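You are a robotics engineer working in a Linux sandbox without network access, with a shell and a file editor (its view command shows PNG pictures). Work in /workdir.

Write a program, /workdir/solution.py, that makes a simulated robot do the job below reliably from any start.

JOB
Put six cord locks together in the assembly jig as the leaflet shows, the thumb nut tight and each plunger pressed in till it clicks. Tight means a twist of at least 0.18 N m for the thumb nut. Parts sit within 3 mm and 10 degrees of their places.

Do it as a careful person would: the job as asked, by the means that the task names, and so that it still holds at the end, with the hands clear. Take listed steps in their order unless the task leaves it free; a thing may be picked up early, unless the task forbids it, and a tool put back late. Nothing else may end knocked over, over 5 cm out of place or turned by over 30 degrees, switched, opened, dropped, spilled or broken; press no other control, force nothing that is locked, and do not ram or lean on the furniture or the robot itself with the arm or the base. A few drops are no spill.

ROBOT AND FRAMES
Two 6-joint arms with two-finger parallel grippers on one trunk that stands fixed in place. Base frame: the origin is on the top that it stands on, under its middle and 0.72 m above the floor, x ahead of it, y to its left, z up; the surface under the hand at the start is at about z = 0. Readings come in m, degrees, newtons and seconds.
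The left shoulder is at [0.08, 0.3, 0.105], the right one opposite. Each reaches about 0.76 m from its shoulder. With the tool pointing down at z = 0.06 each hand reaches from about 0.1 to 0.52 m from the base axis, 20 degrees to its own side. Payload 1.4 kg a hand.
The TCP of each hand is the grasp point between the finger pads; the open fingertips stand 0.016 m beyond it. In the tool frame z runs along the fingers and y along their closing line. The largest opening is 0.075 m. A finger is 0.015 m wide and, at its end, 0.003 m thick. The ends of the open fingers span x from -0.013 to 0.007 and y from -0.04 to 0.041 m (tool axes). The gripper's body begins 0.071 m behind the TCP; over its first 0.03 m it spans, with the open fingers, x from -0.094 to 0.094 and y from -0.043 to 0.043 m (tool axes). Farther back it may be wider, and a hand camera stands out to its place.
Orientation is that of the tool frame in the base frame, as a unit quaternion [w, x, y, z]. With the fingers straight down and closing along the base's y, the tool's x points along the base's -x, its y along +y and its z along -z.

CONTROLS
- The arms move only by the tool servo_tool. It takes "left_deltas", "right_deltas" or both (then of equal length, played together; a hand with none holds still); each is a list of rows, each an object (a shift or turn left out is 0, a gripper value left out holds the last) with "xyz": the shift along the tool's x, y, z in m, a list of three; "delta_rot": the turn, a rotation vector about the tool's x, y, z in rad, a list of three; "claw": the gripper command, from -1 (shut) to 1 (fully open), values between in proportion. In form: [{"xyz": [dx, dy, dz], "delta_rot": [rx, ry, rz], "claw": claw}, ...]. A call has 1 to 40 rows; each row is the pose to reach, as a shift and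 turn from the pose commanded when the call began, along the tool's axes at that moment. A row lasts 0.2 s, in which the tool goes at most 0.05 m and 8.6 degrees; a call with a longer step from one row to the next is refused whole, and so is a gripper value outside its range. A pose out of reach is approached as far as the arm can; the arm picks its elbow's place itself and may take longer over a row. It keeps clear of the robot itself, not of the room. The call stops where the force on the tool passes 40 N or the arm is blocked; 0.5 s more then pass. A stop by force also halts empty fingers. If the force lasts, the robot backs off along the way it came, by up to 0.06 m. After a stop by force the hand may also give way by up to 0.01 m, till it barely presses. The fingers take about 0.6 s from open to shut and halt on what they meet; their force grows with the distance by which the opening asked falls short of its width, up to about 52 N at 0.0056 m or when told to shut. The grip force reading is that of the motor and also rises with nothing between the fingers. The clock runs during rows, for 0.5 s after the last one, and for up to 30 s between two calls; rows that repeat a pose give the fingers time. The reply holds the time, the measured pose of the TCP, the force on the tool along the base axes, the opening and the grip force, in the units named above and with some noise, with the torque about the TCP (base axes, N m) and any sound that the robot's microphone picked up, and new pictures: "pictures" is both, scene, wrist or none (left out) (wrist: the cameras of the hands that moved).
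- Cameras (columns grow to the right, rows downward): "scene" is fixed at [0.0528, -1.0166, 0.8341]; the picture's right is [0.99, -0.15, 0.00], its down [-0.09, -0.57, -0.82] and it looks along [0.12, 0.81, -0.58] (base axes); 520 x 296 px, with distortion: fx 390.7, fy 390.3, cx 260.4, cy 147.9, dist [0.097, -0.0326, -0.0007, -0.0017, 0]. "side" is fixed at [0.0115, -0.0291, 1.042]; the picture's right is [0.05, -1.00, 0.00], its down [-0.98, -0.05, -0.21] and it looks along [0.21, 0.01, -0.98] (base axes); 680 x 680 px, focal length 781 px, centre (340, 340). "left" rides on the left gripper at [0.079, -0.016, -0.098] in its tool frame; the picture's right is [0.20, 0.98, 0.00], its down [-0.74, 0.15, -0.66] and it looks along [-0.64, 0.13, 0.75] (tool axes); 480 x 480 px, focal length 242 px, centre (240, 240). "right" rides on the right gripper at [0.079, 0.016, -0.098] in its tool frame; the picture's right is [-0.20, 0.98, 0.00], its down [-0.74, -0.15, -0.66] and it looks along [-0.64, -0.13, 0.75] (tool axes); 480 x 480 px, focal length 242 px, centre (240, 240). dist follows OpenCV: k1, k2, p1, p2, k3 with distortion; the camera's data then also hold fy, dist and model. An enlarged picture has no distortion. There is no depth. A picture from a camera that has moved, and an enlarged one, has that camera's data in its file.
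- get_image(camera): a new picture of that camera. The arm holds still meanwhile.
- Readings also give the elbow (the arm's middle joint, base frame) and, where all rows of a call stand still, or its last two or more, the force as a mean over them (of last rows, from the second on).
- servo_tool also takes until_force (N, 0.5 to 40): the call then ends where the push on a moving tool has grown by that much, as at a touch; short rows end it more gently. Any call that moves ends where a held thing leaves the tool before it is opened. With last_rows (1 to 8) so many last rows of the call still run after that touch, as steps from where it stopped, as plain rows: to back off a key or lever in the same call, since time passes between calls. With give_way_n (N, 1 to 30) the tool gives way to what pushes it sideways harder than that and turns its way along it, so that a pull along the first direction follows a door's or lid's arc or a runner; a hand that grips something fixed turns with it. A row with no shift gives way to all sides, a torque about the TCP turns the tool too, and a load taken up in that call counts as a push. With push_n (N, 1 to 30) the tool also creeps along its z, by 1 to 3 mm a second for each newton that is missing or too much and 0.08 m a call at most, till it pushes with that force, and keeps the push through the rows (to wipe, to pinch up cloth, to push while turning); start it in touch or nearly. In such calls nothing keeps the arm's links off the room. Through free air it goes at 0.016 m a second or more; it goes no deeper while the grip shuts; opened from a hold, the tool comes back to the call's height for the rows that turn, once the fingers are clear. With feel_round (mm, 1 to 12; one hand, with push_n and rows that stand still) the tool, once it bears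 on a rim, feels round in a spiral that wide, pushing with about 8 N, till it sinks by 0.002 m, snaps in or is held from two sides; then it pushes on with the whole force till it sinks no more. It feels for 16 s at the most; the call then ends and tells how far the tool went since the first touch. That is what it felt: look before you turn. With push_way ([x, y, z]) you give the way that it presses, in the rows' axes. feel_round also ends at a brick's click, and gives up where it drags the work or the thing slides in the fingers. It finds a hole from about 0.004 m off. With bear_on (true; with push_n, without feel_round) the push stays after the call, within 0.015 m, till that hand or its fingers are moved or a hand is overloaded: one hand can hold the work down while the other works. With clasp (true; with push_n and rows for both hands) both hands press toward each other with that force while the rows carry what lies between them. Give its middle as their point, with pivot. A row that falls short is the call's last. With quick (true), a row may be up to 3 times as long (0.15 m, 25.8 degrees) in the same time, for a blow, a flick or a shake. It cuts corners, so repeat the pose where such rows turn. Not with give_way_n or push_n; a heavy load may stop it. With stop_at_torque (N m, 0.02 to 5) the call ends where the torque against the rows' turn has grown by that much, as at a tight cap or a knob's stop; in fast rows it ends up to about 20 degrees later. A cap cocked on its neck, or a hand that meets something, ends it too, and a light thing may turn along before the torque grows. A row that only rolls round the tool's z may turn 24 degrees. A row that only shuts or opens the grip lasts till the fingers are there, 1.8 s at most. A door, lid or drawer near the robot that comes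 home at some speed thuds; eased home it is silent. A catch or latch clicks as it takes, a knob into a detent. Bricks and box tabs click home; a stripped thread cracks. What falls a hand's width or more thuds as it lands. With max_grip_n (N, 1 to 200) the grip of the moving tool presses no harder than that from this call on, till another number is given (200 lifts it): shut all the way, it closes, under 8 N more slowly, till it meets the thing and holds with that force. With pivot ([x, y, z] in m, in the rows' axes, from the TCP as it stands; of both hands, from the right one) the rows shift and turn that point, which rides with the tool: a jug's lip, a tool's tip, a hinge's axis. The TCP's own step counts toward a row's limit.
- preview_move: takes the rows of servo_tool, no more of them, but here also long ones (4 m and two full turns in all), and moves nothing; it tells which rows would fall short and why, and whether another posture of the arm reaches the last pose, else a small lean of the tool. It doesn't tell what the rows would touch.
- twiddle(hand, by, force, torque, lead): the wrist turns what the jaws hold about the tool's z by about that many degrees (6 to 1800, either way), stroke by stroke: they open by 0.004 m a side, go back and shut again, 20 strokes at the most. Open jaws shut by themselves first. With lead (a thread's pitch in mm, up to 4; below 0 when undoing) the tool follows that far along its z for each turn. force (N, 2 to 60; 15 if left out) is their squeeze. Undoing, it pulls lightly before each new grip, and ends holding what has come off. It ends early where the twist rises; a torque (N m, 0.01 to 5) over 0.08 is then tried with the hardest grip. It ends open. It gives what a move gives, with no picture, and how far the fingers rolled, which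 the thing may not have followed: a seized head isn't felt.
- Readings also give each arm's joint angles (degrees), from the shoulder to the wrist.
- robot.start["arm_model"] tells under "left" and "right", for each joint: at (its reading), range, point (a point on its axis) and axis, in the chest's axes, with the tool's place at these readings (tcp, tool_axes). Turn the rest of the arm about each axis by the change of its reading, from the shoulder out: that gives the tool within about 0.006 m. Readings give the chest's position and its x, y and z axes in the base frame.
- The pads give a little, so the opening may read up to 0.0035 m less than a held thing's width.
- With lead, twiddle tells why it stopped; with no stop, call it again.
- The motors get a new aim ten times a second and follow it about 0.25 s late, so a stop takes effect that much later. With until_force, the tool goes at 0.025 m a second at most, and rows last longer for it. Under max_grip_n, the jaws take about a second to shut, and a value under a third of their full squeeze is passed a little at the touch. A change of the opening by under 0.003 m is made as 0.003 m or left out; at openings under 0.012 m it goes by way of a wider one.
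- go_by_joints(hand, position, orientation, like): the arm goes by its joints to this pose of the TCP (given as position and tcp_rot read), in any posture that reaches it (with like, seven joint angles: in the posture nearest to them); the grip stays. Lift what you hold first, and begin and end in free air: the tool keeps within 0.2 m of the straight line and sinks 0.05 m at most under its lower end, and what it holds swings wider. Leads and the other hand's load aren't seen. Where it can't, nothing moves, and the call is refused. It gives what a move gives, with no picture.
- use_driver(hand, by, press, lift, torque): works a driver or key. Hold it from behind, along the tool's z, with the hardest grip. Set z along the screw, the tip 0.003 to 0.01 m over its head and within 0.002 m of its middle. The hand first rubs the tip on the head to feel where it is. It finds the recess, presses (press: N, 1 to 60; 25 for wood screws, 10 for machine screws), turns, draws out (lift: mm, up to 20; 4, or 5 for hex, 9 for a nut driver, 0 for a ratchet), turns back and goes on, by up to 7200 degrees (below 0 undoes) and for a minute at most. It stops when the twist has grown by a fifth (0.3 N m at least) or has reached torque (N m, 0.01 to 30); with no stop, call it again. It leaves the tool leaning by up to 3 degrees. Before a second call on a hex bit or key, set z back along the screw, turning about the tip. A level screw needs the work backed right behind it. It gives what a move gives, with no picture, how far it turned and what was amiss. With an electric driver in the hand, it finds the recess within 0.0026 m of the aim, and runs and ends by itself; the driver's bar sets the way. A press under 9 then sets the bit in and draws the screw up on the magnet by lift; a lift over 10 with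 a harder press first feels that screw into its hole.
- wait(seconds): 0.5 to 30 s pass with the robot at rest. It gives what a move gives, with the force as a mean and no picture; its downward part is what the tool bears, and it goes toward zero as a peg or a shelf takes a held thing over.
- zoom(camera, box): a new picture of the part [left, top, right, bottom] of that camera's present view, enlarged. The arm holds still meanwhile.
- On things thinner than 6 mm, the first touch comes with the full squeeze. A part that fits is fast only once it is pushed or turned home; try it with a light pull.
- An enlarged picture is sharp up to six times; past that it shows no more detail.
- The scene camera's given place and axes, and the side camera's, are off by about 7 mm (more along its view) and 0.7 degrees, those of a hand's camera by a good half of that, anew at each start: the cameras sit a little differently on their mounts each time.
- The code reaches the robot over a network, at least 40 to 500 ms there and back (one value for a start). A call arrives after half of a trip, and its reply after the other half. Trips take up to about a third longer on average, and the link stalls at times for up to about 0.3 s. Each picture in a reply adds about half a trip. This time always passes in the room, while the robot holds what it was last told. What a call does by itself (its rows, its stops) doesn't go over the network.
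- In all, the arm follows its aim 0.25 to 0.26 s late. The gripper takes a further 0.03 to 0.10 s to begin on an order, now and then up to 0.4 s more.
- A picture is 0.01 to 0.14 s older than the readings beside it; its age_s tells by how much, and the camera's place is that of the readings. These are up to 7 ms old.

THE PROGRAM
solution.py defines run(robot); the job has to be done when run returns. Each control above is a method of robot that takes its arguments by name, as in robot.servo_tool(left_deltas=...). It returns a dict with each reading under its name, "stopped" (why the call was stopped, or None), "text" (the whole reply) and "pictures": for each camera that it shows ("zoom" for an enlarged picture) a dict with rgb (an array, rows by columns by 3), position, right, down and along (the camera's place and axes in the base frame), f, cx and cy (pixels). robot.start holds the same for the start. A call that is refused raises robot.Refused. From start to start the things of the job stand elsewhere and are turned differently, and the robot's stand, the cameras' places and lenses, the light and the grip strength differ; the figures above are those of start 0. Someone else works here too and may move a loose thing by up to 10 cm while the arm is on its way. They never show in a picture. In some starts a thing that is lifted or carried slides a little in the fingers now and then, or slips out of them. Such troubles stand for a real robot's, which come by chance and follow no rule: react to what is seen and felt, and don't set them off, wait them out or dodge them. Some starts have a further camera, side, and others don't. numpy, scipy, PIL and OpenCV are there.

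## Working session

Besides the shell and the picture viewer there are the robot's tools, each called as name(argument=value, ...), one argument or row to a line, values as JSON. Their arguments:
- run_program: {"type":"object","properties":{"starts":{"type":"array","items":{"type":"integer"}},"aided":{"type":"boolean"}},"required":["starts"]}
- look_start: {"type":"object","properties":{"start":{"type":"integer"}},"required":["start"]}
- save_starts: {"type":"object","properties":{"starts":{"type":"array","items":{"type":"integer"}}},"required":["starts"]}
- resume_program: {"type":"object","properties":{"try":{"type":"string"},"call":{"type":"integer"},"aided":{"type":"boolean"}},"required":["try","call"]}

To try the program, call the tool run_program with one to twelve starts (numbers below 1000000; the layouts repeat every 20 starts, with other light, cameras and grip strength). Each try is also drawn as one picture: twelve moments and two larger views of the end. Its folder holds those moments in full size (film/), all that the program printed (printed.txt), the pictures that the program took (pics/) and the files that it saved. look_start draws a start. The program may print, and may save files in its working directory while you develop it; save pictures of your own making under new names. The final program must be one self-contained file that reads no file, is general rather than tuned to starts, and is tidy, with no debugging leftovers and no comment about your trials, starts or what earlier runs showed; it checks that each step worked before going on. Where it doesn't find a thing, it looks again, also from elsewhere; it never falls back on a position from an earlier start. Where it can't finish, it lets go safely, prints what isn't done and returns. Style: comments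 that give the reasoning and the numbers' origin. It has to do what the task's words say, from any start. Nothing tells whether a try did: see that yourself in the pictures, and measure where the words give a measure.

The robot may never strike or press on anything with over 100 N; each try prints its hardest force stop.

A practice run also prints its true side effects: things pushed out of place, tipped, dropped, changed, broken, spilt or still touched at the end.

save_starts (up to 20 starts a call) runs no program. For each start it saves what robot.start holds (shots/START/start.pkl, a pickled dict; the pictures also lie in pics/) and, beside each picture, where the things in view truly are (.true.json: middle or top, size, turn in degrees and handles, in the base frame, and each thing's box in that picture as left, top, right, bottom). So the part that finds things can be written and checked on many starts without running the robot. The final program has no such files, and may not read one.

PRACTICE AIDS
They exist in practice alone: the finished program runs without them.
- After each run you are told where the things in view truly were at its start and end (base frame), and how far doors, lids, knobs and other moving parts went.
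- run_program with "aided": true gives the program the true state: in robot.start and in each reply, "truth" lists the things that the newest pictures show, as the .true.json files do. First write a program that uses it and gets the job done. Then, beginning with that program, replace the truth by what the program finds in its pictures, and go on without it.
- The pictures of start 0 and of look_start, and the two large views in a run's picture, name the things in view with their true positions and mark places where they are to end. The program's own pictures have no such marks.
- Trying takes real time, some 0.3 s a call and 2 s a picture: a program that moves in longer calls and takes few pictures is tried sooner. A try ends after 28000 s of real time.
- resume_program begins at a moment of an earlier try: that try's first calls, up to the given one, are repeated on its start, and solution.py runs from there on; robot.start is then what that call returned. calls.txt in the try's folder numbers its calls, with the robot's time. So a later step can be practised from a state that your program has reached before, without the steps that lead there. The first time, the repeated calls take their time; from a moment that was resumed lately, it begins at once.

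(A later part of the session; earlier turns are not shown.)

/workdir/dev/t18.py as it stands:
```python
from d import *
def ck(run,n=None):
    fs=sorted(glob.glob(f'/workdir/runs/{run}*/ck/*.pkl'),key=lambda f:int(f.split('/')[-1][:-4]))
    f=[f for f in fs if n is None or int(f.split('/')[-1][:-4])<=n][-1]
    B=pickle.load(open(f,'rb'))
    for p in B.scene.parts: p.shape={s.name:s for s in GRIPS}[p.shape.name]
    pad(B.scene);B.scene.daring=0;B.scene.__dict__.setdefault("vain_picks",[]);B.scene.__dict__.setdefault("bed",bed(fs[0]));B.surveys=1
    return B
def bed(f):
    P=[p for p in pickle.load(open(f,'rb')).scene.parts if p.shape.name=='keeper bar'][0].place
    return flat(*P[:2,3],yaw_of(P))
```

```bash
cd /workdir && cat src/i_*.py; cat dev/t96.py; cat dev/t83.py
```

```text
# ---------------------------------------------------------------------------------------------
# What stands where, and how much room an arm has
# ---------------------------------------------------------------------------------------------

MAST = np.vstack([beads([0, 0, 0], [0, 0, 40], 54), beads([0, 0, 100], [0, 0, 600], 24)])
SURELY_CLEAR = 18       # of the robot itself, in the scale of body_room
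TUBE_HEIGHT = 74        # the sample tubes are 66 mm high, and nothing else near them is higher
LEAFLET_LEAN = .44      # mm back for each mm up; the stands lean a little more than that


def solid(place, half_x, half_y, corner, top):
    """An upright block with round corners, as one row of numbers."""
    return np.r_[origin(place)[:2], yaw_of(place), half_x, half_y, corner, top]


def beside(solids, points):
    """The level distance from each point to each block; negative inside."""
    return level_distance(np.atleast_2d(solids).T, points[..., :1], points[..., 1:2])


def level_distance(blocks, x, y):
    middle_x, middle_y, yaw, half_x, half_y, corner, _ = blocks
    dx, dy = x - middle_x, y - middle_y
    u = abs(dx * np.cos(yaw) + dy * np.sin(yaw)) - half_x + corner
    v = abs(dy * np.cos(yaw) - dx * np.sin(yaw)) - half_y + corner
    return np.hypot(np.maximum(u, 0), np.maximum(v, 0)) + np.minimum(np.maximum(u, v), 0) - corner


def solid_around(points):
    (x, y), size, angle = cv2.minAreaRect(points[:, :2].astype(np.float32))
    half = np.array(size) / 2
    blocks = [solid(flat(x, y, angle * DEG), *half, share * half.min(), points[:, 2].max())
              for share in (1, .5, 0)]
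    return next(block for block in blocks if beside(block, points).max() < .8)


def distance_field(occupied):
    """For each cell of 2 mm, how far it is outside the occupied cells (negative inside)."""
    out, within = (cv2.distanceTransform(m.astype(np.uint8), cv2.DIST_L2, 5) for m in (~occupied, occupied))
    return np.clip(2 * (out - within), -99, 99)


class Part:
    def __init__(self, shape, place):
        self.shape, self.place = shape, place
        self.station = None     # where along the jig it sits as the leaflet wants it
        self.fast = False       # tight, or clicked in
        self.failures = 0

    @property
    def fitted(self):
        return self.station is not None

    @property
    def place(self):
        return self._place

    @place.setter
    def place(self, place):
        self._place, self.middle = place, carry(place, self.shape.middle)[0]
        self.solids = [solid_around(carry(place, hull)) for hull in self.shape.hulls]


class Scene:
    def __init__(self, fixtures):
        self.fixtures, self.parts = fixtures, []
        self.tubes = self.walls = self.side_wall = None
        self.bed = None     # where the bar last lay on the bench: nowhere else is there room for it
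        self.vain_picks = []    # the tool's poses
        self.daring = 0     # how much of the margin to tall things is given up for the present move

    @property
    def jig(self):
        return self.fixtures['jig']

    def add_bar(self, place):
        self.parts.append(Part(BAR, place))
        if self.bed is None or place[2, 3] == BAR_HEIGHT:
            self.bed = flat(*place[:2, 3], yaw_of(place))

    def hides_balls(self, part):
        return part.shape is BAR and beside(part.solids, carry(self.jig, np.outer(POCKETS, Y))).min() < 22

    def solids(self, without=()):
        """The jig with its tabs, posts, pins and stud, the trays, the arms' plates, the parts."""
        rows = [solid(self.fixtures[name], width / 2, long / 2, 0, top)
                for name, (width, long, top) in FIXTURES.items()]
        on_jig = [(0, 10, 10, 10, POST_TOP), (0, 3, 3, 3, STUD_TIP)]
        for end in (-1, 1):
            on_jig += [(128 * end, 6.5, 6.5, 6.5, POST_TOP), (128 * end, 3, 3, 3, PIN_TIP),
                       (150 * end, 12, 10, 0, 5), (150 * end, 5, 5, 5, 8)]
            rows.append(solid(flat(60, 300 * end, 0), 35, 101, 0, 5))
        rows += [solid(self.jig @ shift(y * Y), *rest) for y, *rest in on_jig]
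        return np.array(rows + [s for part in self.parts if part not in without for s in part.solids])

    def ledges(self):
        """The solids that a stray part can come to rest on or against."""
        return self.solids([part for part in self.parts
                            if not (part.shape is BAR or part.shape is NUT and part.fast)])

    def floor(self, point):
        """The height of what a loose part would rest on there. None fits within 2 mm of a wall."""
        solids = self.ledges()
        top = solids[beside(solids, point) < 2, 6].max(initial=0)
        for name, places, depth in (('jig', POCKETS, SEAT - FOOT_DROP), ('ball tray', TRAY_POCKETS, 5)):
            pockets = carry(self.fixtures[name], np.outer(places, Y))
            if top < POST_TOP and length(pockets[:, :2] - point[:2]).min() < 9:
                return depth
        return top

    def credible(self, view, shape, place):
        """Whether this can be a loose part: it is none of those in the jig, nor a dark socket."""
        middle, eye = carry(place, shape.middle)[0], origin(view.camera)
        ends = carry(place, [0 * Z, PLUNGER_LENGTH * Z])
        behind = ends + (ends - eye) * (ends[:, 2:] - BAR_TOP) / (eye[2] - ends[:, 2:])
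        return not any(part.shape is shape and length((part.middle - middle)[:2]) < 6
                       or part.shape is BALL and shape is PLUNGER
                       and length((behind - part.middle)[:, :2]).max() < 9
                       for part in self.parts if part.fitted)

    def off_walls(self, shape, place):
        """A pose that reaches into a fixture's side is a little wrong: this moves it out."""
        middle, points = carry(place, shape.middle), carry(place, shape.points)
        for block in self.ledges():
            depth = -beside(block, points[points[:, 2] < block[6] - 1]).min(initial=0)
            if 0 < depth < 3 and beside(block, middle) > 0:
                way = beside(block, middle + np.eye(3)) - beside(block, middle - np.eye(3))
                place = shift(depth * unit(way[:, 0])) @ place
        return place

    def map_tall_things(self, views):
        """What hides the mat from every view, at the bench and 50 mm above it, is that high."""
        points = map_points(2, 0)
        unknown = (beside(self.solids(), points).min(-1) > 2) & (points[..., 0] > 60)
        feet, heads = ((unknown & (least_unlike_mat(views, points + z * Z) > .1)).astype(np.uint8)
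                       for z in (2, 50))
        # Wide patches that run off the far side of the map are the leaflets' stands.
        wide = cv2.morphologyEx(feet, cv2.MORPH_OPEN, np.ones((17, 17)))
        _, labels = cv2.connectedComponents(wide)
        walls = np.isin(labels, labels[:, -1][labels[:, -1] > 0])
        self.walls = distance_field(np.logical_or.accumulate(walls, axis=1))
        heads &= cv2.dilate(feet & (self.walls > 4), disc(8)) & (self.walls > 4)
        tall = cv2.morphologyEx(heads, cv2.MORPH_OPEN, disc(6)) | wide & (self.walls > 4)
        # Green and clear things stand among them too, so the gaps between them count as taken.
        self.tubes = distance_field(cv2.morphologyEx(tall, cv2.MORPH_CLOSE, disc(30)) > 0)
        # On the left the mat ends at a wall, which may run 3 degrees askew.
        x, y = np.meshgrid(np.arange(100, 451, 50.), np.arange(400, 900, 2.))
        beyond = (least_unlike_mat(views, np.dstack([x, y, 0 * x])) > .1).astype(np.uint8)
        self.side_wall = np.percentile(y[cv2.erode(beyond, np.ones((21, 1))).argmax(0), 0], 75) - 20 - 10

    def off_tall_things(self, points):
        cells = (points[..., :2] - MAP_CORNER) / 2
        mapped = sample(np.minimum(self.tubes, self.walls), cells, cv2.BORDER_REPLICATE)
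        return np.minimum(mapped, self.side_wall - points[..., 1])

    def free_spots(self, solids, feet):
        """A dozen well separated places with the most bare bench around them, in easy reach."""
        points = map_points(10, 0).reshape(-1, 3)
        out = np.min([length(points - foot) for foot in feet], 0)
        points = points[(out > 170) & (out < 420) & (points[:, 0] > 110) & (abs(points[:, 1]) < 420)]
        free = np.min([beside(solids, points).min(1), self.off_tall_things(points) - 30,
                       length(points) - 100], 0)
        spots = []
        while len(spots) < 12 and free.max() > 18:
            spots.append(points[free.argmax()])
            free[length(points - spots[-1]) < 85] = 0
        return np.array(spots)

    def room(self, balls, solids):
        """How far each set of balls stays off everything. Heights are surer than level places,
        and touching a top does no harm, so a gap above something counts threefold."""
        x, y, z, radius = balls.reshape(-1, 4).T.astype(np.float32, order='C')
        low = z - radius

        def off(field, x):
            cells = (np.stack([x, y], -1) - MAP_CORNER) / 2
            return sample(field, cells, cv2.BORDER_REPLICATE) - radius - 4

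        tubes = np.maximum(off(self.tubes, x) + self.daring / 3, low - TUBE_HEIGHT)
        stands = off(self.walls, x - LEAFLET_LEAN * z) + np.clip(.6 * radius, self.daring / 3, self.daring)
        mast = np.maximum(np.hypot(x, y) - radius - 64 + self.daring / 2, low - 44)     # its foot
        wall = self.side_wall - y - radius + self.daring / 2
        gaps = np.min([tubes, stands, mast, wall, 6 * (low - radius / 6)], 0)
        near = np.flatnonzero(low < solids[:, 6].max() + 5)
        blocks = solids.astype(np.float32)[:, :, None]
        span = np.hypot(blocks[:, 3], blocks[:, 4]) + 15 + radius[near]
        block, ball = np.nonzero((low[near] < blocks[:, 6] + 5) & (abs(x[near] - blocks[:, 0]) < span)
                                 & (abs(y[near] - blocks[:, 1]) < span))
        blocks, ball = blocks[block, :, 0].T, near[ball]
        level, above = level_distance(blocks, x[ball], y[ball]), z[ball] - blocks[6]
        gap = np.hypot(np.maximum(level, 0), np.maximum(above, 0)) + np.minimum(np.maximum(level, above), 0)
        np.minimum.at(gaps, ball, np.maximum(gap - radius[ball], 3 * (above - radius[ball])))
        return np.minimum(gaps.reshape(balls.shape[:-1]).min(-1), 15)

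    def sight_room(self, point, cameras):
        """How far each camera's line of sight to a point stays off what stands around it."""
        line = point + unit(origin(cameras) - point)[..., None, :] * np.r_[0:40:3, 40:100:8][:, None]
        solids = self.solids()
        return self.room(np.concatenate([line, np.ones(line.shape[:-1] + (1,))], -1),
                         solids[beside(solids, point) > 0])


def least_unlike_mat(views, points):
    """For each point, the least that any view there differs from the mat, by its colour or by being
    far darker than a shadow; 1 if unseen."""
    least = np.ones(points.shape[:-1], np.float32)
    for view in views:
        near = length(points - origin(view.camera)) < 420
        red, blue, light = view.tints()
        darkness = ramp(cv2.morphologyEx(light, cv2.MORPH_CLOSE, np.ones((41, 41))) - light, .5, 4)
        tint = np.hypot(.7 * (red + blue), .28 * (red - blue))      # a warm lamp trades blue for red
        likeness = np.maximum(1 - tint - darkness, .1) * view.open_part(3)
        least[near] = np.minimum(least[near], 1 - sample(likeness, view.pixels(points[near])))
    return least


def arm_balls(arm, joints):
    """The palm, the camera's stalk, the wrist with the forearm, and the upper arm with its foot."""
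    links = [arm.foot @ link for link in link_poses(joints)]
    tool = links[5] @ TOOL_AT_ZERO
    return (moved(tool, np.vstack([palm(), [-20, 0, -20, 30]])), moved(tool, camera_stalk(arm.side)),
            np.concatenate([moved(links[3], WRIST), moved(links[2], FOREARM)], -2),
            np.concatenate([moved(links[0], UPPER_ARM[:2]), moved(links[1], UPPER_ARM[2:])], -2))


def body_room(arm, joints):
    """Room to the robot itself. preview_move shows that the robot keeps its palm up to 50 mm off
    its upper arm and 20 mm off the mast; the gaps are scaled so that 10 is mostly enough."""
    hand, camera, forearm, upper_arm = arm_balls(arm, joints)
    other = np.vstack(arm_balls(arm, PARKED * arm.mirror)) * [1, -1, 1, 1]
    moving = np.concatenate([hand[..., ::2, :], camera[..., -1:, :], forearm], -2)
    room = np.min([(separation(hand, upper_arm) - 10) / 4, separation(camera, upper_arm) + 3,
                   separation(moving, MAST) / 2.5, separation(moving, other[::2]) - 25], 0)
    for refused in arm.refused:
        room[(room <= SURELY_CLEAR) & (abs(joints - refused).max(-1) < 12 * DEG)] = 0
    for bump in arm.bumps:
        room[abs(joints - bump)[..., :3].max(-1) < 4 * DEG] = 0
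    return room
from t18 import *
B=ck('071_start6079',1247);arm=B.arms[1];arm.refused=[];arm.bumps=[]
O=pickle.load(open('prev2.pkl','rb'))
r=np.array([o[0] for o in O]);J=np.array([o[3] for o in O]);ok=np.array(['every row' in o[4] for o in O])
br=body_room(arm,J);hand,cam,fore,up=arm_balls(arm,J);sep=separation(hand,up);sc=separation(cam,up)
for lo in range(55,115,10):
    m=(r>=lo)&(r<lo+10);print(lo,m.sum(),'ok',ok[m].sum(),'model>5.25',(br[m]>5.25).sum(),'both',(ok&(br>5.25))[m].sum())
for lo in range(-10,20,2):
    m=(br>=lo)&(br<lo+2);print(lo,m.sum(),ok[m].sum())
print(np.percentile(sep[ok],[0,5,25,50]),np.percentile(sc[ok],[0,5,25,50]))
import collections,re
print(collections.Counter(re.sub(r'[\d.]+','N',o[4].split('(')[-1])[:50] for o in O))
from t18 import *
lib.note=lambda *a,**k:None
B=ck('057_start5048',1150);S=B.scene
for part in B.loose(SPRING):
    print(part.middle,tilt_of(part.place)/DEG,part.place[:3,2],S.off_tall_things(part.middle))
    if part.middle[0]<500: continue
    jig,(yaws,heights)=S.jig,RELEASES[SPRING]
    goals=[(jig@flat(0,B.vacant(SPRING)[0],yaw*DEG,z),c) for yaw in yaws for z,c in heights]
    T=Transfer(S,B.arms,part,goals,B.luck);t=time.time()
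    try: m=T.plan();print('  ',S.daring,m.cost,m.last,m.arm.hand,m.width,(part.place@m.grip)[:3,2],time.time()-t)
    except Trouble as e: print('  ',e,time.time()-t)
```

```bash
cd /workdir && cat src/m_*.py
```

```text
# ---------------------------------------------------------------------------------------------
# The job
# ---------------------------------------------------------------------------------------------

MOUTH = SEAT + COLLAR       # the height of a seated ball's socket
KNURL = 38                  # fingertips at this height hold the nut all its way down the stud
# Where each kind of part is let go over its place: the yaws that fit, and heights with their costs.
RELEASES = {BALL: ((90, 270), ((SEAT + .5, 0), (SEAT + 3, 10))),      # a ball that drops may roll
            BAR: ((0, 180), ((BAR_TOP, 0),)),
            NUT: (range(0, 360, 15), ((STUD_TIP - 7, 0),)),
            SPRING: (range(90, 450, 15), ((MOUTH + .5, 0), (MOUTH + 2.5, 2))),
            PLUNGER: ((90, 270), ((MOUTH - 6, 0),))}
RESTS = {BALL: SEAT, BAR: BAR_TOP, NUT: STUD_TIP - 7, SPRING: SEAT - 3, PLUNGER: MOUTH - 6}
PATIENCE = 16       # so many things may go wrong before the next part is done


class Job(Bench):
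    def __init__(self, robot):
        super().__init__(robot)
        self.luck = np.random.default_rng(0)
        self.checks = {BALL: self.ball_sits, BAR: self.bar_sits, NUT: self.nut_sits,
                       SPRING: self.spring_sits, PLUNGER: self.plunger_sits}
        self.fasteners = {NUT: self.screw_down, PLUNGER: self.press_in}

    def do(self):
        patience, fewest = 3, np.inf
        while left := len(self.left_to_do()):
            if self.scene and left < fewest:
                patience, fewest = PATIENCE, left
            try:
                self.step()
                note('CHECKPOINT', self)
            except Trouble as trouble:
                note('TROUBLE', trouble)
                patience -= trouble.gravity
                if patience <= 0:
                    raise
                print(f'Having another go: {trouble}.')

    def step(self):
        """Works on the first thing in the leaflet that isn't done. The balls get a last look before
        the bar goes on; a bar that has fallen on them is laid aside for that."""
        if not self.scene:
            self.get_bearings()
            return
        verb, shape, station = self.left_to_do()[0]
        if verb == 'fasten':
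            self.fasten(self.fitted(shape)[station])
            return
        if shape is BAR and not any(map(self.scene.hides_balls, self.loose(BAR))):
            for ball in self.fitted(BALL).values():
                self.check_seat(ball)
        self.bring(shape)

    # -- the books --

    def parts(self, shape):
        return [part for part in self.scene.parts if part.shape is shape] if self.scene else []

    def loose(self, shape):
        return [part for part in self.parts(shape) if not part.fitted]

    def fitted(self, shape):
        return {part.station: part for part in self.parts(shape) if part.fitted}

    def vacant(self, shape):
        return [station for station in PLACES[shape] if station not in self.fitted(shape)]

    def left_to_do(self):
        return ([('fasten', shape, station) for shape in self.fasteners
                 for station, part in self.fitted(shape).items() if not part.fast]
                + [('fit', shape, station) for shape in PLACES for station in self.vacant(shape)])

    def seat(self, shape, station):
        return self.scene.jig @ flat(0, station, RELEASES[shape][0][0] * DEG, RESTS[shape])

    def has_arrived(self, part, station):
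        """Whatever went before, only a look decides whether a part is in its place."""
        with suppress(Trouble):
            if self.checks[part.shape](self.seat(part.shape, station), part):
                if not part.fitted:
                    part.place, part.station = self.seat(part.shape, station), station
                return True
        return False

    def check_seat(self, part):
        if not self.has_arrived(part, part.station):
            part.station = None
            self.find_again(part)
            raise Trouble(f'a {part.shape.name} has left its place')

    # -- getting parts to the jig --

    def next_part(self, shape):
        if not self.loose(shape):
            self.comb()
        if not self.loose(shape):
            raise Trouble(f'no {shape.name} is to be found', PATIENCE / 2)
        return min(self.loose(shape), key=lambda part: 1000 * (part.failures // 2)
                   + min(length(part.middle - origin(arm.tool)) for arm in self.arms))

    def plan(self, part):
        """The next move toward the nearest vacant place; after failures others count too."""
        jig, (yaws, heights) = self.scene.jig, RELEASES[part.shape]
        strays = [other.middle for other in self.scene.parts if not other.fitted and other is not part]
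        places = sorted(self.vacant(part.shape), key=lambda y: length(carry(jig, y * Y)[0] - part.middle)
                        + 1000 * any(length((carry(jig, y * Y)[0] - stray)[:2]) < 18 for stray in strays))
        goals = [(jig @ flat(0, y, yaw * DEG, z), cost)
                 for y in places[:1 + int(part.failures)] for yaw in yaws for z, cost in heights]
        for _ in range(8):
            move = Transfer(self.scene, self.arms, part, goals, self.luck).plan()
            note('move', part.shape.name, part.middle, move.cost, move.arm.hand, move.last, part.place[2, :3])
            self.make_way_for(move.arm)
            ends = move.arm.joints_for(np.array([part.place, move.release]) @ move.grip)
            if all(map(move.arm.allows_posture, ends)):
                return move
        raise Trouble(f"the robot's body is in the way of the {part.shape.name}")

    def bring(self, shape):
        """Makes one move with one part, and finds out where that has left it."""
        part, hand = self.next_part(shape), None
        try:
            hand = Carry(self, part, self.plan(part))
            hand.pick()
            if hand.move.last:
                hand.insert()
            else:
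                hand.set_down()
        except Trouble:
            part.failures += 1
            if hand:
                with suppress(Trouble):
                    hand.give_up()
                self.account_for(hand)
            else:
                self.find_again(part)
            raise
        part.failures += 1 if hand.move.last else .25
        self.account_for(hand)
        if not part.fitted and (hand.move.last or part.failures > 4):
            raise Trouble(f"the {shape.name} hasn't stayed as it was put")

    def account_for(self, hand):
        part = hand.part
        station = round((inverse(self.scene.jig) @ hand.move.release)[1, 3])
        if hand.move.last and hand.picked_at is not None and self.has_arrived(part, station):
            part.fast = part.shape is PLUNGER and hand.arm.heard_click
            return
        # A nut that won't be lifted off the jig has caught in the thread.
        if part.shape is NUT and self.scene.floor(part.middle) > POST_TOP and self.has_arrived(part, 0):
            return
        self.find_again(part)
        # A spring that slipped may have dropped into any socket.
        if part.shape is SPRING and SPRING in self.missing():
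            if any(self.has_arrived(part, station) for station in self.vacant(SPRING)):
                self.scene.parts.append(part)

    # -- checking that a part sits in its place --

    def stand_over(self, point, part, yaws=range(0, 360, 30)):
        """Brings a hand upright over a point of the jig, best with its camera looking along it.
        Returns the arm and the pose in which its fingertips would be at the point."""
        yaws, choices = np.array(yaws) * DEG, []
        tools = flat(*point[:2], yaw_of(self.scene.jig) + yaws, point[2] + TIP) @ TOOL_DOWN
        for arm in self.arms:
            costs = (hand_cost(self.scene, self.scene.solids([part]), arm, tools, 0 * yaws)
                     + 6 * abs(np.cos(yaws)) + abs(arm.joints_for(tools) - arm.joints).max(1))
            choices += [(cost, arm, tool) for cost, tool in zip(costs, tools) if np.isfinite(cost)]
        for _, arm, tool in sorted(choices, key=lambda choice: choice[0])[:4]:
            with suppress(Trouble):
                self.travel(arm, arm.joints_for(raised(tool, 14)), 36)
                return arm, tool
        raise Trouble(f'no hand gets over the {part.shape.name}')

    def jig_view(self, arm, point):
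        """A close-up of a point on the jig, set right by the jig's rims."""
        correction = self.calibration.locate(arm.view())
        view = arm.close_up(point, 42)
        view.camera = correction @ view.camera
        return view

    def measure(self, arm, shape, place, reach):
        """How far a part in the jig is shifted from a pose (infinitely if it isn't seen), and how far
        turned. The jig holds it sideways, so what the picture leaves open is put down to its height."""
        view = self.jig_view(arm, carry(place, shape.middle)[0])
        found = match(view, shape, [place], reach, .3)[0][1]
        share, found = refine(view, shape, found, [10, 10, 20] if shape is BALL else [.01] * 3, .3)
        note('measure', share, origin(found) - origin(place), rotation_vector(found @ inverse(place)) / DEG, view=(view, shape, found))
        return (np.where(share > .4, origin(found) - origin(place), np.inf),
                rotation_vector(found @ inverse(place)))

    def ball_sits(self, seat, ball):
        """The pocket lets a ball's flats turn by 8 degrees. Two views aslant can outvote a doubtful one."""
        def looks_right(arm):
            off, turned = self.measure(arm, BALL, seat, 5)
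            return length(off) < 2.5 and length(turned[:2]) < 5.5 * DEG and abs(turned[2]) < 10 * DEG

        sides = unit(Z + np.outer([.6, -.6], seat[:3, 1]))
        return (looks_right(self.stand_over(origin(seat) + COLLAR * Z, ball)[0])
                or all(looks_right(self.face(origin(seat), side)) for side in sides))

    def bar_sits(self, seat, bar):
        view = self.stand_over(origin(seat) + 16 * Z, bar)[0].view()
        self.calibration.locate(view)
        share, found = refine(view, BAR, seat, [2, 2, 2], 1)
        note('bar', share, carry(found - seat, np.outer(PINS, Y)).ravel(), view=(view, BAR, found))
        return share > .4 and length(carry(found - seat, np.outer(PINS, Y))).max() < 3

    def nut_sits(self, seat, nut):
        """On the stud at any height, from just started to tight."""
        arm, _ = self.stand_over(origin(seat) + 16 * Z, nut)
        off, _ = self.measure(arm, NUT, raised(seat, -3), 7)
        return length(off[:2]) < 2 and abs(off[2]) < 6

    def spring_sits(self, seat, spring):
        """Down in the socket it is in the shade. One that is caught aslant in the mouth glints
        by 1 or more; it drops in when it is stood up."""
        ball, mouth = at_height(seat, SEAT), origin(at_height(seat, MOUTH))
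        for side in (Z, unit(Z + .2 * seat[:3, 0]), unit(Z - .2 * seat[:3, 0])):
            view = self.jig_view(self.face(mouth, side), mouth)
            note('socket', coil_contrast(view, ball), mouth_glint(view, ball), view=(view, BALL, ball))
            if mouth_glint(view, ball) > .8:
                self.stand_up(spring, at_height(seat, BAR_TOP + 1), 7, SQUEEZE[SPRING])
            elif coil_contrast(view, ball) > .15:
                return True
        return False

    def plunger_sits(self, seat, plunger):
        """A head that doesn't show clearly in its place may only be leaning, with its ball rolled
        in the pocket, so the fingers feel for it."""
        def look():
            top = origin(seat) + PLUNGER_LENGTH * Z
            view = self.jig_view(self.stand_over(top, plunger)[0], top - 5 * Z)
            note('head', *head_height(view, seat), view=(view, PLUNGER, at_height(seat, head_height(view, seat)[0])))
            return head_height(view, seat)

        height, contrast = look()
        return (contrast > .4 and 19 < height < MOUTH - 4
                or self.stand_up(plunger, at_height(seat, PIN_TIP), 11.5, 45) and look()[0] < MOUTH - 2.5)

    def stand_up(self, part, place, width, squeeze):
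        """What leans in a socket comes upright when it is pinched both ways at a place above it.
        Tells whether the fingers felt that width both times."""
        def pinch(yaws):
            arm, tool = self.stand_over(origin(place), part, yaws)
            tool = inverse(self.calibration.locate(arm.view())) @ tool
            arm.set_fingers(3 * width)
            arm.settle(tool, .8)
            arm.set_fingers(0, squeeze)
            note('pinch', arm.gap, origin(arm.tool) - origin(tool))
            felt = abs(arm.gap - width) < 1.5
            arm.set_fingers(3 * width)
            arm.reach(raised(tool, HOVER))
            return felt

        return all([pinch([90, 270]), pinch([0, 180])])

    # -- fastening --

    def fasten(self, part):
        try:
            self.fasteners[part.shape](part)
        finally:
            self.check_seat(part)

    def stroke(self, arm, nut):
        """Postures round the stud, clockwise from above, as far as the wrist and the room allow."""
        yaws = np.arange(0, 360, 7.5) * DEG
        joints = arm.joints_for(self.scene.jig @ flat(0, 0, yaws, KNURL + TIP) @ TOOL_DOWN)
        joints = joints[np.argsort(-joints[:, 5])]
        room = arm_room(self.scene, self.scene.solids([nut]), arm, joints, 36)
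        blocked = (joint_room(joints) < 5 * DEG) | (room < 12)
        return max(np.split(joints, np.flatnonzero(blocked)), key=len)[1:]

    def screw_down(self, nut):
        """Runs the nut down with a light grip, which slips once it seats, and then tightens it."""
        arm = max(self.arms,
                  key=lambda arm: len(self.stroke(arm, nut)) - length(origin(arm.tool) - nut.middle) / 50)
        stroke = self.stroke(arm, nut)

        def grip_anew(squeeze):
            arm.set_fingers(36)
            arm.follow(stroke[abs(stroke[:, 5] - arm.joints[5]).argmin()::-1])
            arm.settle(arm.tool_at(stroke[0]), .8)
            arm.set_fingers(0, squeeze)
            if not 22 < arm.gap < 28:
                raise Trouble("the thumb nut isn't on its stud")

        def runs_freely():
            grip_anew(14)
            for piece in np.array_split(stroke[1:], 2):
                arm.send(piece, stop_at_torque=.1)
                note('stroke', arm.twist, arm.gap, arm.stopped)
                if arm.stopped or arm.twist > .16:
                    return False
            return True

        def tightens():
            """The reading holds up to 0.12 N m of the joint's friction, so 0.38 leaves a margin over 0.18."""
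            grip_anew(45)
            twists = []
            for joints in np.linspace(stroke[0], stroke[8], 25)[1:]:
                arm.send(joints[None])
                twists.append(arm.twist)
                note('tight', arm.joints[5] / DEG, twists[-1])
                if sum(twists[-2:]) / 2 > .38:
                    return True
            return False

        self.travel(arm, arm.joints_for(raised(arm.tool_at(stroke[0]), HOVER)), 36, without=[nut])
        arm.reach(arm.tool_at(stroke[0]))
        try:
            if not any(not runs_freely() and tightens() for _ in range(16)):
                raise Trouble("the thumb nut doesn't get tight")
        finally:
            arm.set_fingers(36)
            arm.reach(raised(arm.tool, HOVER))
        nut.place = at_height(nut.place, BAR_TOP)
        if self.measure(arm, NUT, nut.place, 5)[0][2] > 3:
            raise Trouble("the thumb nut isn't down on the bar")
        nut.fast = True

    def press_in(self, plunger):
        """Presses on a plunger with the shut fingertips, a little harder each time, till it clicks.
        It lets off if the plunger leans away, before its ball can roll over."""
        arm, tool = self.stand_over(origin(plunger.place) + PLUNGER_LENGTH * Z, plunger)
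        arm.set_fingers(0, 20)
        tool = inverse(self.calibration.locate(arm.view())) @ tool
        arm.settle(raised(tool, 5), 1)
        arm.heard_click, aim = False, raised(tool, -3)
        for force in range(0, 37, 3):
            joints = arm.joints_for(aim)
            arm.send((joints - force * give_under_push(joints))[None])
            drift = carry(arm.tool - tool, TIP * Z)[0] * [1, 1, 0]
            note('press', force, carry(arm.tool - tool, TIP * Z)[0], arm.force, arm.heard_click)
            if arm.heard_click or arm.stopped or length(drift) > 3.5:
                break
            aim = shift(-drift) @ aim
        arm.send(arm.joints_for(np.array([tool, raised(tool, 14)])))
        plunger.fast = arm.heard_click
        if not plunger.fast:
            raise Trouble("the plunger hasn't clicked", 2)


def run(robot):
    job = Job(robot)
    try:
        job.do()
        print('All six cord locks are put together.')
    except Trouble as trouble:
        left = [f'{verb} the {shape.name} {station} mm along the jig'
                for verb, shape, station in job.left_to_do()]
        print(f"Stopped: {trouble}. Still to do: {', '.join(left)}.")
    for arm in job.arms * 4:    # an arm that is held up tries another way
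        with suppress(Trouble):
            job.park(arm)
```

```bash
cd /workdir && cat src/l_*.py; ./tr 071 | tail -5
```

```text
# ---------------------------------------------------------------------------------------------
# Picking up, carrying, lining up, letting go
# ---------------------------------------------------------------------------------------------

DOUBT = 3       # a hand knows its place to about 1.5 mm sideways and 0.5 mm in height
SQUEEZE = {BALL: 20, BAR: 30, NUT: 40, SPRING: 10, PLUNGER: 25}     # N
# How deep a part is in its place when it is let go, and how much too high it may be by then.
ENTRY = {BALL: (6, 5), BAR: (16, 3.5), NUT: (7, 3.5), SPRING: (4.5, 2), PLUNGER: (6, 2.5)}
STIFFNESS = 3       # N for each mm that a hand is pushed off its aim


def raised(poses, height):
    return shift(height * Z) @ poses


def at_height(place, height):
    return raised(place, height - place[2, 3])


def bounding_balls(shape):
    if shape is BAR:
        return np.vstack([beads([x, -133, -5.5], [x, 133, -5.5], 6.5) for x in (-12.5, 0, 12.5)])
    return np.r_[shape.middle, length(shape.points - shape.middle).max()][None]


class Carry:
    """One hand taking one part from where it lies to where a move lets it go."""

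    def __init__(self, bench, part, move):
        self.bench, self.part, self.move = bench, part, move
        self.scene, self.arm, self.shape = bench.scene, move.arm, part.shape
        self.held = None        # the part's pose in the tool's frame
        self.picked_at = None
        self.arm.heard_click = False
        self.offset = np.eye(4)     # what the jig's rims show the hand's reading to be off by

    def opening(self, tool):
        """A gap that shares the room fairly between the part and its neighbours."""
        solids = self.scene.solids([self.part])
        spares = np.arange(3, 13)
        rooms = [self.scene.room(moved(tool, fingers(self.move.width + s)), solids) for s in spares]
        return self.move.width + spares[np.argmax(np.minimum(rooms, spares / 2) + spares / 50)]

    def picture(self, place):
        if self.shape is BAR:
            return self.arm.view()
        return self.arm.close_up(carry(place, self.shape.middle)[0], 42)

    def track(self):
        """Finds the part again below the open hand."""
        view, place = self.picture(self.part.place), self.part.place
        score, place = (1, place) if self.shape is BAR else match(view, self.shape, [place], 7, DOUBT)[0]
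        share, place = settled(view, self.shape, place, DOUBT)
        note('track', score, share, origin(place) - origin(self.part.place), view=(view, self.shape, place))
        if score > .42 and share > .3:
            self.part.place = place
        elif self.scene.sight_room(self.part.middle, view.camera) > 2:     # else something hides it
            raise Trouble(f"the {self.shape.name} isn't where it was")

    def home_in(self, height, within):
        """Backlash swallows part of a small move, so the hand looks again after each."""
        for _ in range(4):
            self.track()
            tool = raised(self.part.place @ self.move.grip, height)
            if length((origin(tool) - origin(self.arm.tool))[:2]) < within:
                break
            self.arm.reach(tool)

    def pick(self):
        arm, part, grip = self.arm, self.part, self.move.grip
        self.scene.vain_picks.append(part.place @ grip)     # till it has worked
        above = arm.joints_for(raised(part.place @ grip, HOVER))
        self.bench.travel(arm, above, self.opening(part.place @ grip))
        self.home_in(HOVER - 4, 1.2)
        arm.reach(raised(part.place @ grip, 2.5), step=8)
        arm.settle(part.place @ grip, .8)
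        self.home_in(0, 1.2)
        note('down', origin(arm.tool) - origin(part.place @ grip))
        held = inverse(arm.tool) @ part.place
        arm.set_fingers(0, SQUEEZE[self.shape])
        self.held = shift(Y * (inverse(grip) - held)[1, 3]) @ held      # the fingers centre it
        self.check_hold()
        self.picked_at = arm.tool
        arm.reach(raised(arm.tool, HOVER))
        self.check_hold()
        self.scene.vain_picks.pop()

    def check_hold(self):
        """For a move to a free spot any hold will do."""
        if self.arm.gap < 3 or self.move.last and not -4 < self.arm.gap - self.move.width < 2.5:
            raise Trouble(f"the fingers don't have the {self.shape.name}")

    def fit_hold(self, view, place):
        if self.shape is not BAR:
            place = match(view, self.shape, [place], 4, DOUBT)[0][1]
        spread = [.05, .05, .01] if self.shape is NUT else [1.5, 4, 4]    # the nut's tilt hardly shows
        fit = refine_any_spin if self.move.last else refine
        return fit(view, self.shape, place, spread, DOUBT, view.tool[:3, :3])

    def see_hold(self):
        """Measures how the part sits in the fingers."""
        self.check_hold()
        view = self.picture(self.arm.tool @ self.held)
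        place = view.tool @ self.held
        if self.shape is SPRING:
            # A small lean hardly shows, so another one than before has to match clearly better.
            leans = turn(view.tool[:3, 1], np.array([0, -8, 8, -16, 16, -26, 26]) * DEG, origin(place))
            share, place = max(match(view, SPRING, leans @ place, 4, DOUBT),
                               key=lambda found: found[0] - .25 * tilt_of(inverse(place) @ found[1]))
        else:
            swings = turn(view.tool[:3, 1], np.arange(-90, 91, 15) * DEG, carry(place, HEAD * Z)[0]) @ place
            share, place = self.fit_hold(view, place)
            if self.shape is PLUNGER and share < .6:    # a knock swings it about its round head
                share, place = max((self.fit_hold(view, swing) for swing in swings), key=lambda fit: fit[0])
        note('hold', self.arm.gap, share, carry(inverse(view.tool) @ place - self.held, self.shape.middle)[0], rotation_vector(inverse(view.tool) @ place @ inverse(self.held)) / DEG, view=(view, self.shape, place))
        if share < .3:
            raise Trouble(f'the {self.shape.name} has slid in the fingers')
        self.held = inverse(view.tool) @ place

    def go_over(self, place):
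        load = moved(self.held, bounding_balls(self.shape))
        self.bench.travel(self.arm, self.arm.joints_for(self.tool_for(place)), None, load, [self.part])
        self.check_hold()

    def approach(self, place):
        """Goes to a pose over the jig and measures the hold. A spring or a plunger is measured
        just beside the jig, where neither the bar nor a dark ball lies behind it in the picture."""
        if self.shape not in (SPRING, PLUNGER):
            self.go_over(place)
            self.see_hold()
            return
        stops = shift(np.outer([-45, 45, 0], self.scene.jig[:3, 0])) @ place
        joints = self.arm.joints_for(stops @ inverse(self.held))
        room = arm_room(self.scene, self.scene.solids([self.part]), self.arm, joints, self.arm.gap)
        self.go_over(stops[np.argmax(room.round())])
        self.see_hold()
        if tilt_of(self.held) < 145 * DEG:
            raise Trouble(f'the {self.shape.name} has swung in the fingers')
        self.go_over(place)

    @property
    def place(self):
        return self.offset @ self.arm.tool @ self.held

    def tool_for(self, place):
        """The hand rights a part that sits askew in the fingers, as far as its joints and the bench allow."""
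        planned = pose(inverse(self.move.grip)[:3, :3], origin(self.held))
        holds = np.concatenate([[self.held], between(self.held, planned, 6)])
        tools = inverse(self.offset) @ place @ inverse(holds)
        room = np.minimum(joint_room(self.arm.joints_for(tools)) / DEG - 2.5, headroom(tools))
        return tools[np.minimum(room, 0).argmax()]

    def line_up(self, place):
        """Brings the held part to a pose over the jig, going by the jig's rims in the picture.
        A short last step leaves the joints as they will be on the way down."""
        self.arm.reach(self.tool_for(raised(place, 2)))
        for attempt in range(7):
            self.arm.close_in(self.tool_for(place), max(attempt - 1, 0))
            self.offset = self.bench.calibration.locate(self.arm.view())
            off = origin(self.place) - origin(place)
            note('line', off, rotation_vector(self.place @ inverse(place)) / DEG)
            if length(off[:2]) < .6 and abs(off[2]) < 2:
                break
        self.check_hold()

    def is_at(self, place, slack, free_force):
        """A hand that presses has given way by more than its joints show, so the force counts too."""
        off = origin(self.place) - origin(place)
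        note('at', off, self.arm.force - free_force)
        return length(off[:2]) < 2 and off[2] + (self.arm.force - free_force) / STIFFNESS < slack

    def insert(self):
        """Takes the part into its place in the jig and lets it go there."""
        arm, goal, (depth, slack) = self.arm, self.move.release, ENTRY[self.shape]
        for _ in range(1 if self.shape is NUT else 3):      # a nut that jams tips in the fingers
            self.approach(raised(goal, max(HOVER, depth + 14)))
            self.line_up(raised(goal, depth + 3))
            free_force = arm.force
            # Many small steps shake a part off a rim; the aim lies a little too low, to press.
            arm.send(arm.joints_for(between(arm.tool, raised(self.tool_for(goal), -1.5), 10)))
            if self.shape in (BALL, NUT):
                self.see_hold()
            if self.is_at(goal, slack, free_force):
                self.let_go()
                return
            arm.reach(raised(arm.tool, HOVER))
        raise Trouble(f"the {self.shape.name} doesn't go in")

    def let_go(self):
        self.part.place, self.held = self.place, None
        self.arm.set_fingers(max(self.opening(self.arm.tool), self.arm.gap + 4))
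        self.arm.reach(raised(self.arm.tool, HOVER))

    def set_down(self):
        self.go_over(raised(self.move.release, HOVER))
        with suppress(Trouble):
            self.see_hold()
        tool = self.tool_for(self.move.release)
        lowest = carry(tool @ self.held, self.shape.points)[:, 2].min()
        tool = raised(tool, max(.2 - lowest, -headroom(tool[None])[0]))
        with suppress(Trouble):
            for height in (6, 3, 1.5, 0):
                self.arm.reach(raised(tool, height), step=8)
                if self.arm.lag[2] < -2.5:      # it has touched down early
                    self.arm.ease()
                    break
        self.let_go()

    def give_up(self):
        """Frees the hand. What it has lifted and still holds goes back to where it came from."""
        if self.held is None:
            self.arm.reach(raised(self.arm.tool, HOVER))
            return
        if self.picked_at is not None and self.arm.gap > 3:
            with suppress(Trouble):
                self.arm.reach(raised(self.arm.tool, HOVER))
                self.go_over(raised(self.picked_at, HOVER) @ self.held)
                self.arm.reach(raised(self.picked_at, 2), step=4)
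        self.let_go()
== 071_start6050: 563 a part has slipped out of left hand;736 DROP plunger plunger tray;862 DROP plunger plunger tray;996 DROP plunger jig;1070 left arm can't get there;1110 DROP plunger jig;1366 plunger doesn't go in;1625 fingers don't have plunger;1633 plunger isn't where it was;
== 071_start6055: 781 DROP plunger ball tray;886 blocked right hand;901 DROP plunger jig;1042 DROP plunger jig;1256 DROP plunger plunger tray;
== 071_start6066: 128 DROP ball jig;279 DROP ball jig;344 DROP ball jig;584 DROP thumb nut jig;
== 071_start6072: 138 DROP ball ball tray;193 DROP ball jig;372 DROP ball jig;496 blocked left hand;617 left arm can't get there;818 DROP thumb nut jig;1044 blocked left hand;1400 a part has slipped out of left hand;
== 071_start6079: 135 DROP ball jig;347 DROP ball jig;546 ball isn't where it was;555 DROP ball jig;800 DROP thumb nut plunger tray;1262 right arm can't get there;1264 no hand can get at plunger;1467 a part has slipped out of right hand;1571 no hand can get at plunger;1572 no hand can get at plunger;1573 no hand can get at plunger;1574 no hand can get at plunger;1575 no hand can get at plunger;1576 no hand can get at plunger;1577 no hand can get at plunger;1578 no hand can get at plunger;1579 no hand can get at plunger;1580 no hand can get at plunger;1581 no hand can get at plunger;
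```

```bash
cd /workdir && ls runs/071_start6079/ck | sort -n | tail -12; W=170 ./lg 071_start6079 1245 1268 | head -50; cat dev/t18.py; cat exp/full.py
```

```text
1567.pkl
1571.pkl
1572.pkl
1573.pkl
1574.pkl
1575.pkl
1576.pkl
1577.pkl
1578.pkl
1579.pkl
1580.pkl
1581.pkl
1247 head 21.25 0.60
1247 move plunger [119.39 -352.84 5.83] 23.67 right False [0. 0.98 0.19]
1253 track 0.86 0.88 [-0.37 0.1 0. ]
1255 lag [-0.13 -0.54 -0.58]
1256 track 0.86 0.87 [-0.12 0.16 -0. ]
1259 lag [-1.08 -0.09 0.94]
1262 inspect [119.09 -352.71 5.83] 0.00 ('plunger', ([119.43, -352.67, 5.83]), (78.0), np.float64(0.74))
1262 TROUBLE the right arm can't get there
1262 move plunger [119.43 -352.67 5.83] 36.10 right False [0. 0.98 0.19]
1264 inspect [119.43 -352.67 5.83] 0.00 ('plunger', ([119.42, -352.67, 5.83]), (78.0), np.float64(0.75))
1264 TROUBLE no hand can get at the plunger
1264 move plunger [477.82 82.39 6.05] 28.92 left False [-0.99 0. 0.1 ]
from d import *
def ck(run,n=None):
    fs=sorted(glob.glob(f'/workdir/runs/{run}*/ck/*.pkl'),key=lambda f:int(f.split('/')[-1][:-4]))
    f=[f for f in fs if n is None or int(f.split('/')[-1][:-4])<=n][-1]
    B=pickle.load(open(f,'rb'))
    for p in B.scene.parts: p.shape={s.name:s for s in GRIPS}[p.shape.name]
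    pad(B.scene);B.scene.daring=0;B.scene.__dict__.setdefault("vain_picks",[]);B.scene.__dict__.setdefault("bed",bed(fs[0]));B.surveys=1
    return B
def bed(f):
    P=[p for p in pickle.load(open(f,'rb')).scene.parts if p.shape.name=='keeper bar'][0].place
    return flat(*P[:2,3],yaw_of(P))
from rig import *
import resource,traceback
def run(robot):
    t0=time.time();lib.print=lambda s:None if s.startswith('Having') else print(s[:300])
    if ARGS:
        B=load(robot,ARGS[0],int(ARGS[1]));lib.Job,J=(lambda r:B),lib.Job;do=B.do
        def do2(): lib.Job=J;del B.do;do()
        B.do=do2
        if len(ARGS)>2: B.robot.n=int(ARGS[2]);STOP[0]=int(ARGS[3])
    try: lib.run(B.robot if ARGS else Spy(robot))
    except Exception as e: print('ABORT',repr(e));open('log.txt','a').write(traceback.format_exc() if 'time cap' not in repr(e) else '')
    print('troubles %d real %.0f cpu %.0f'%(len(NT),time.time()-t0,time.process_time()))
```

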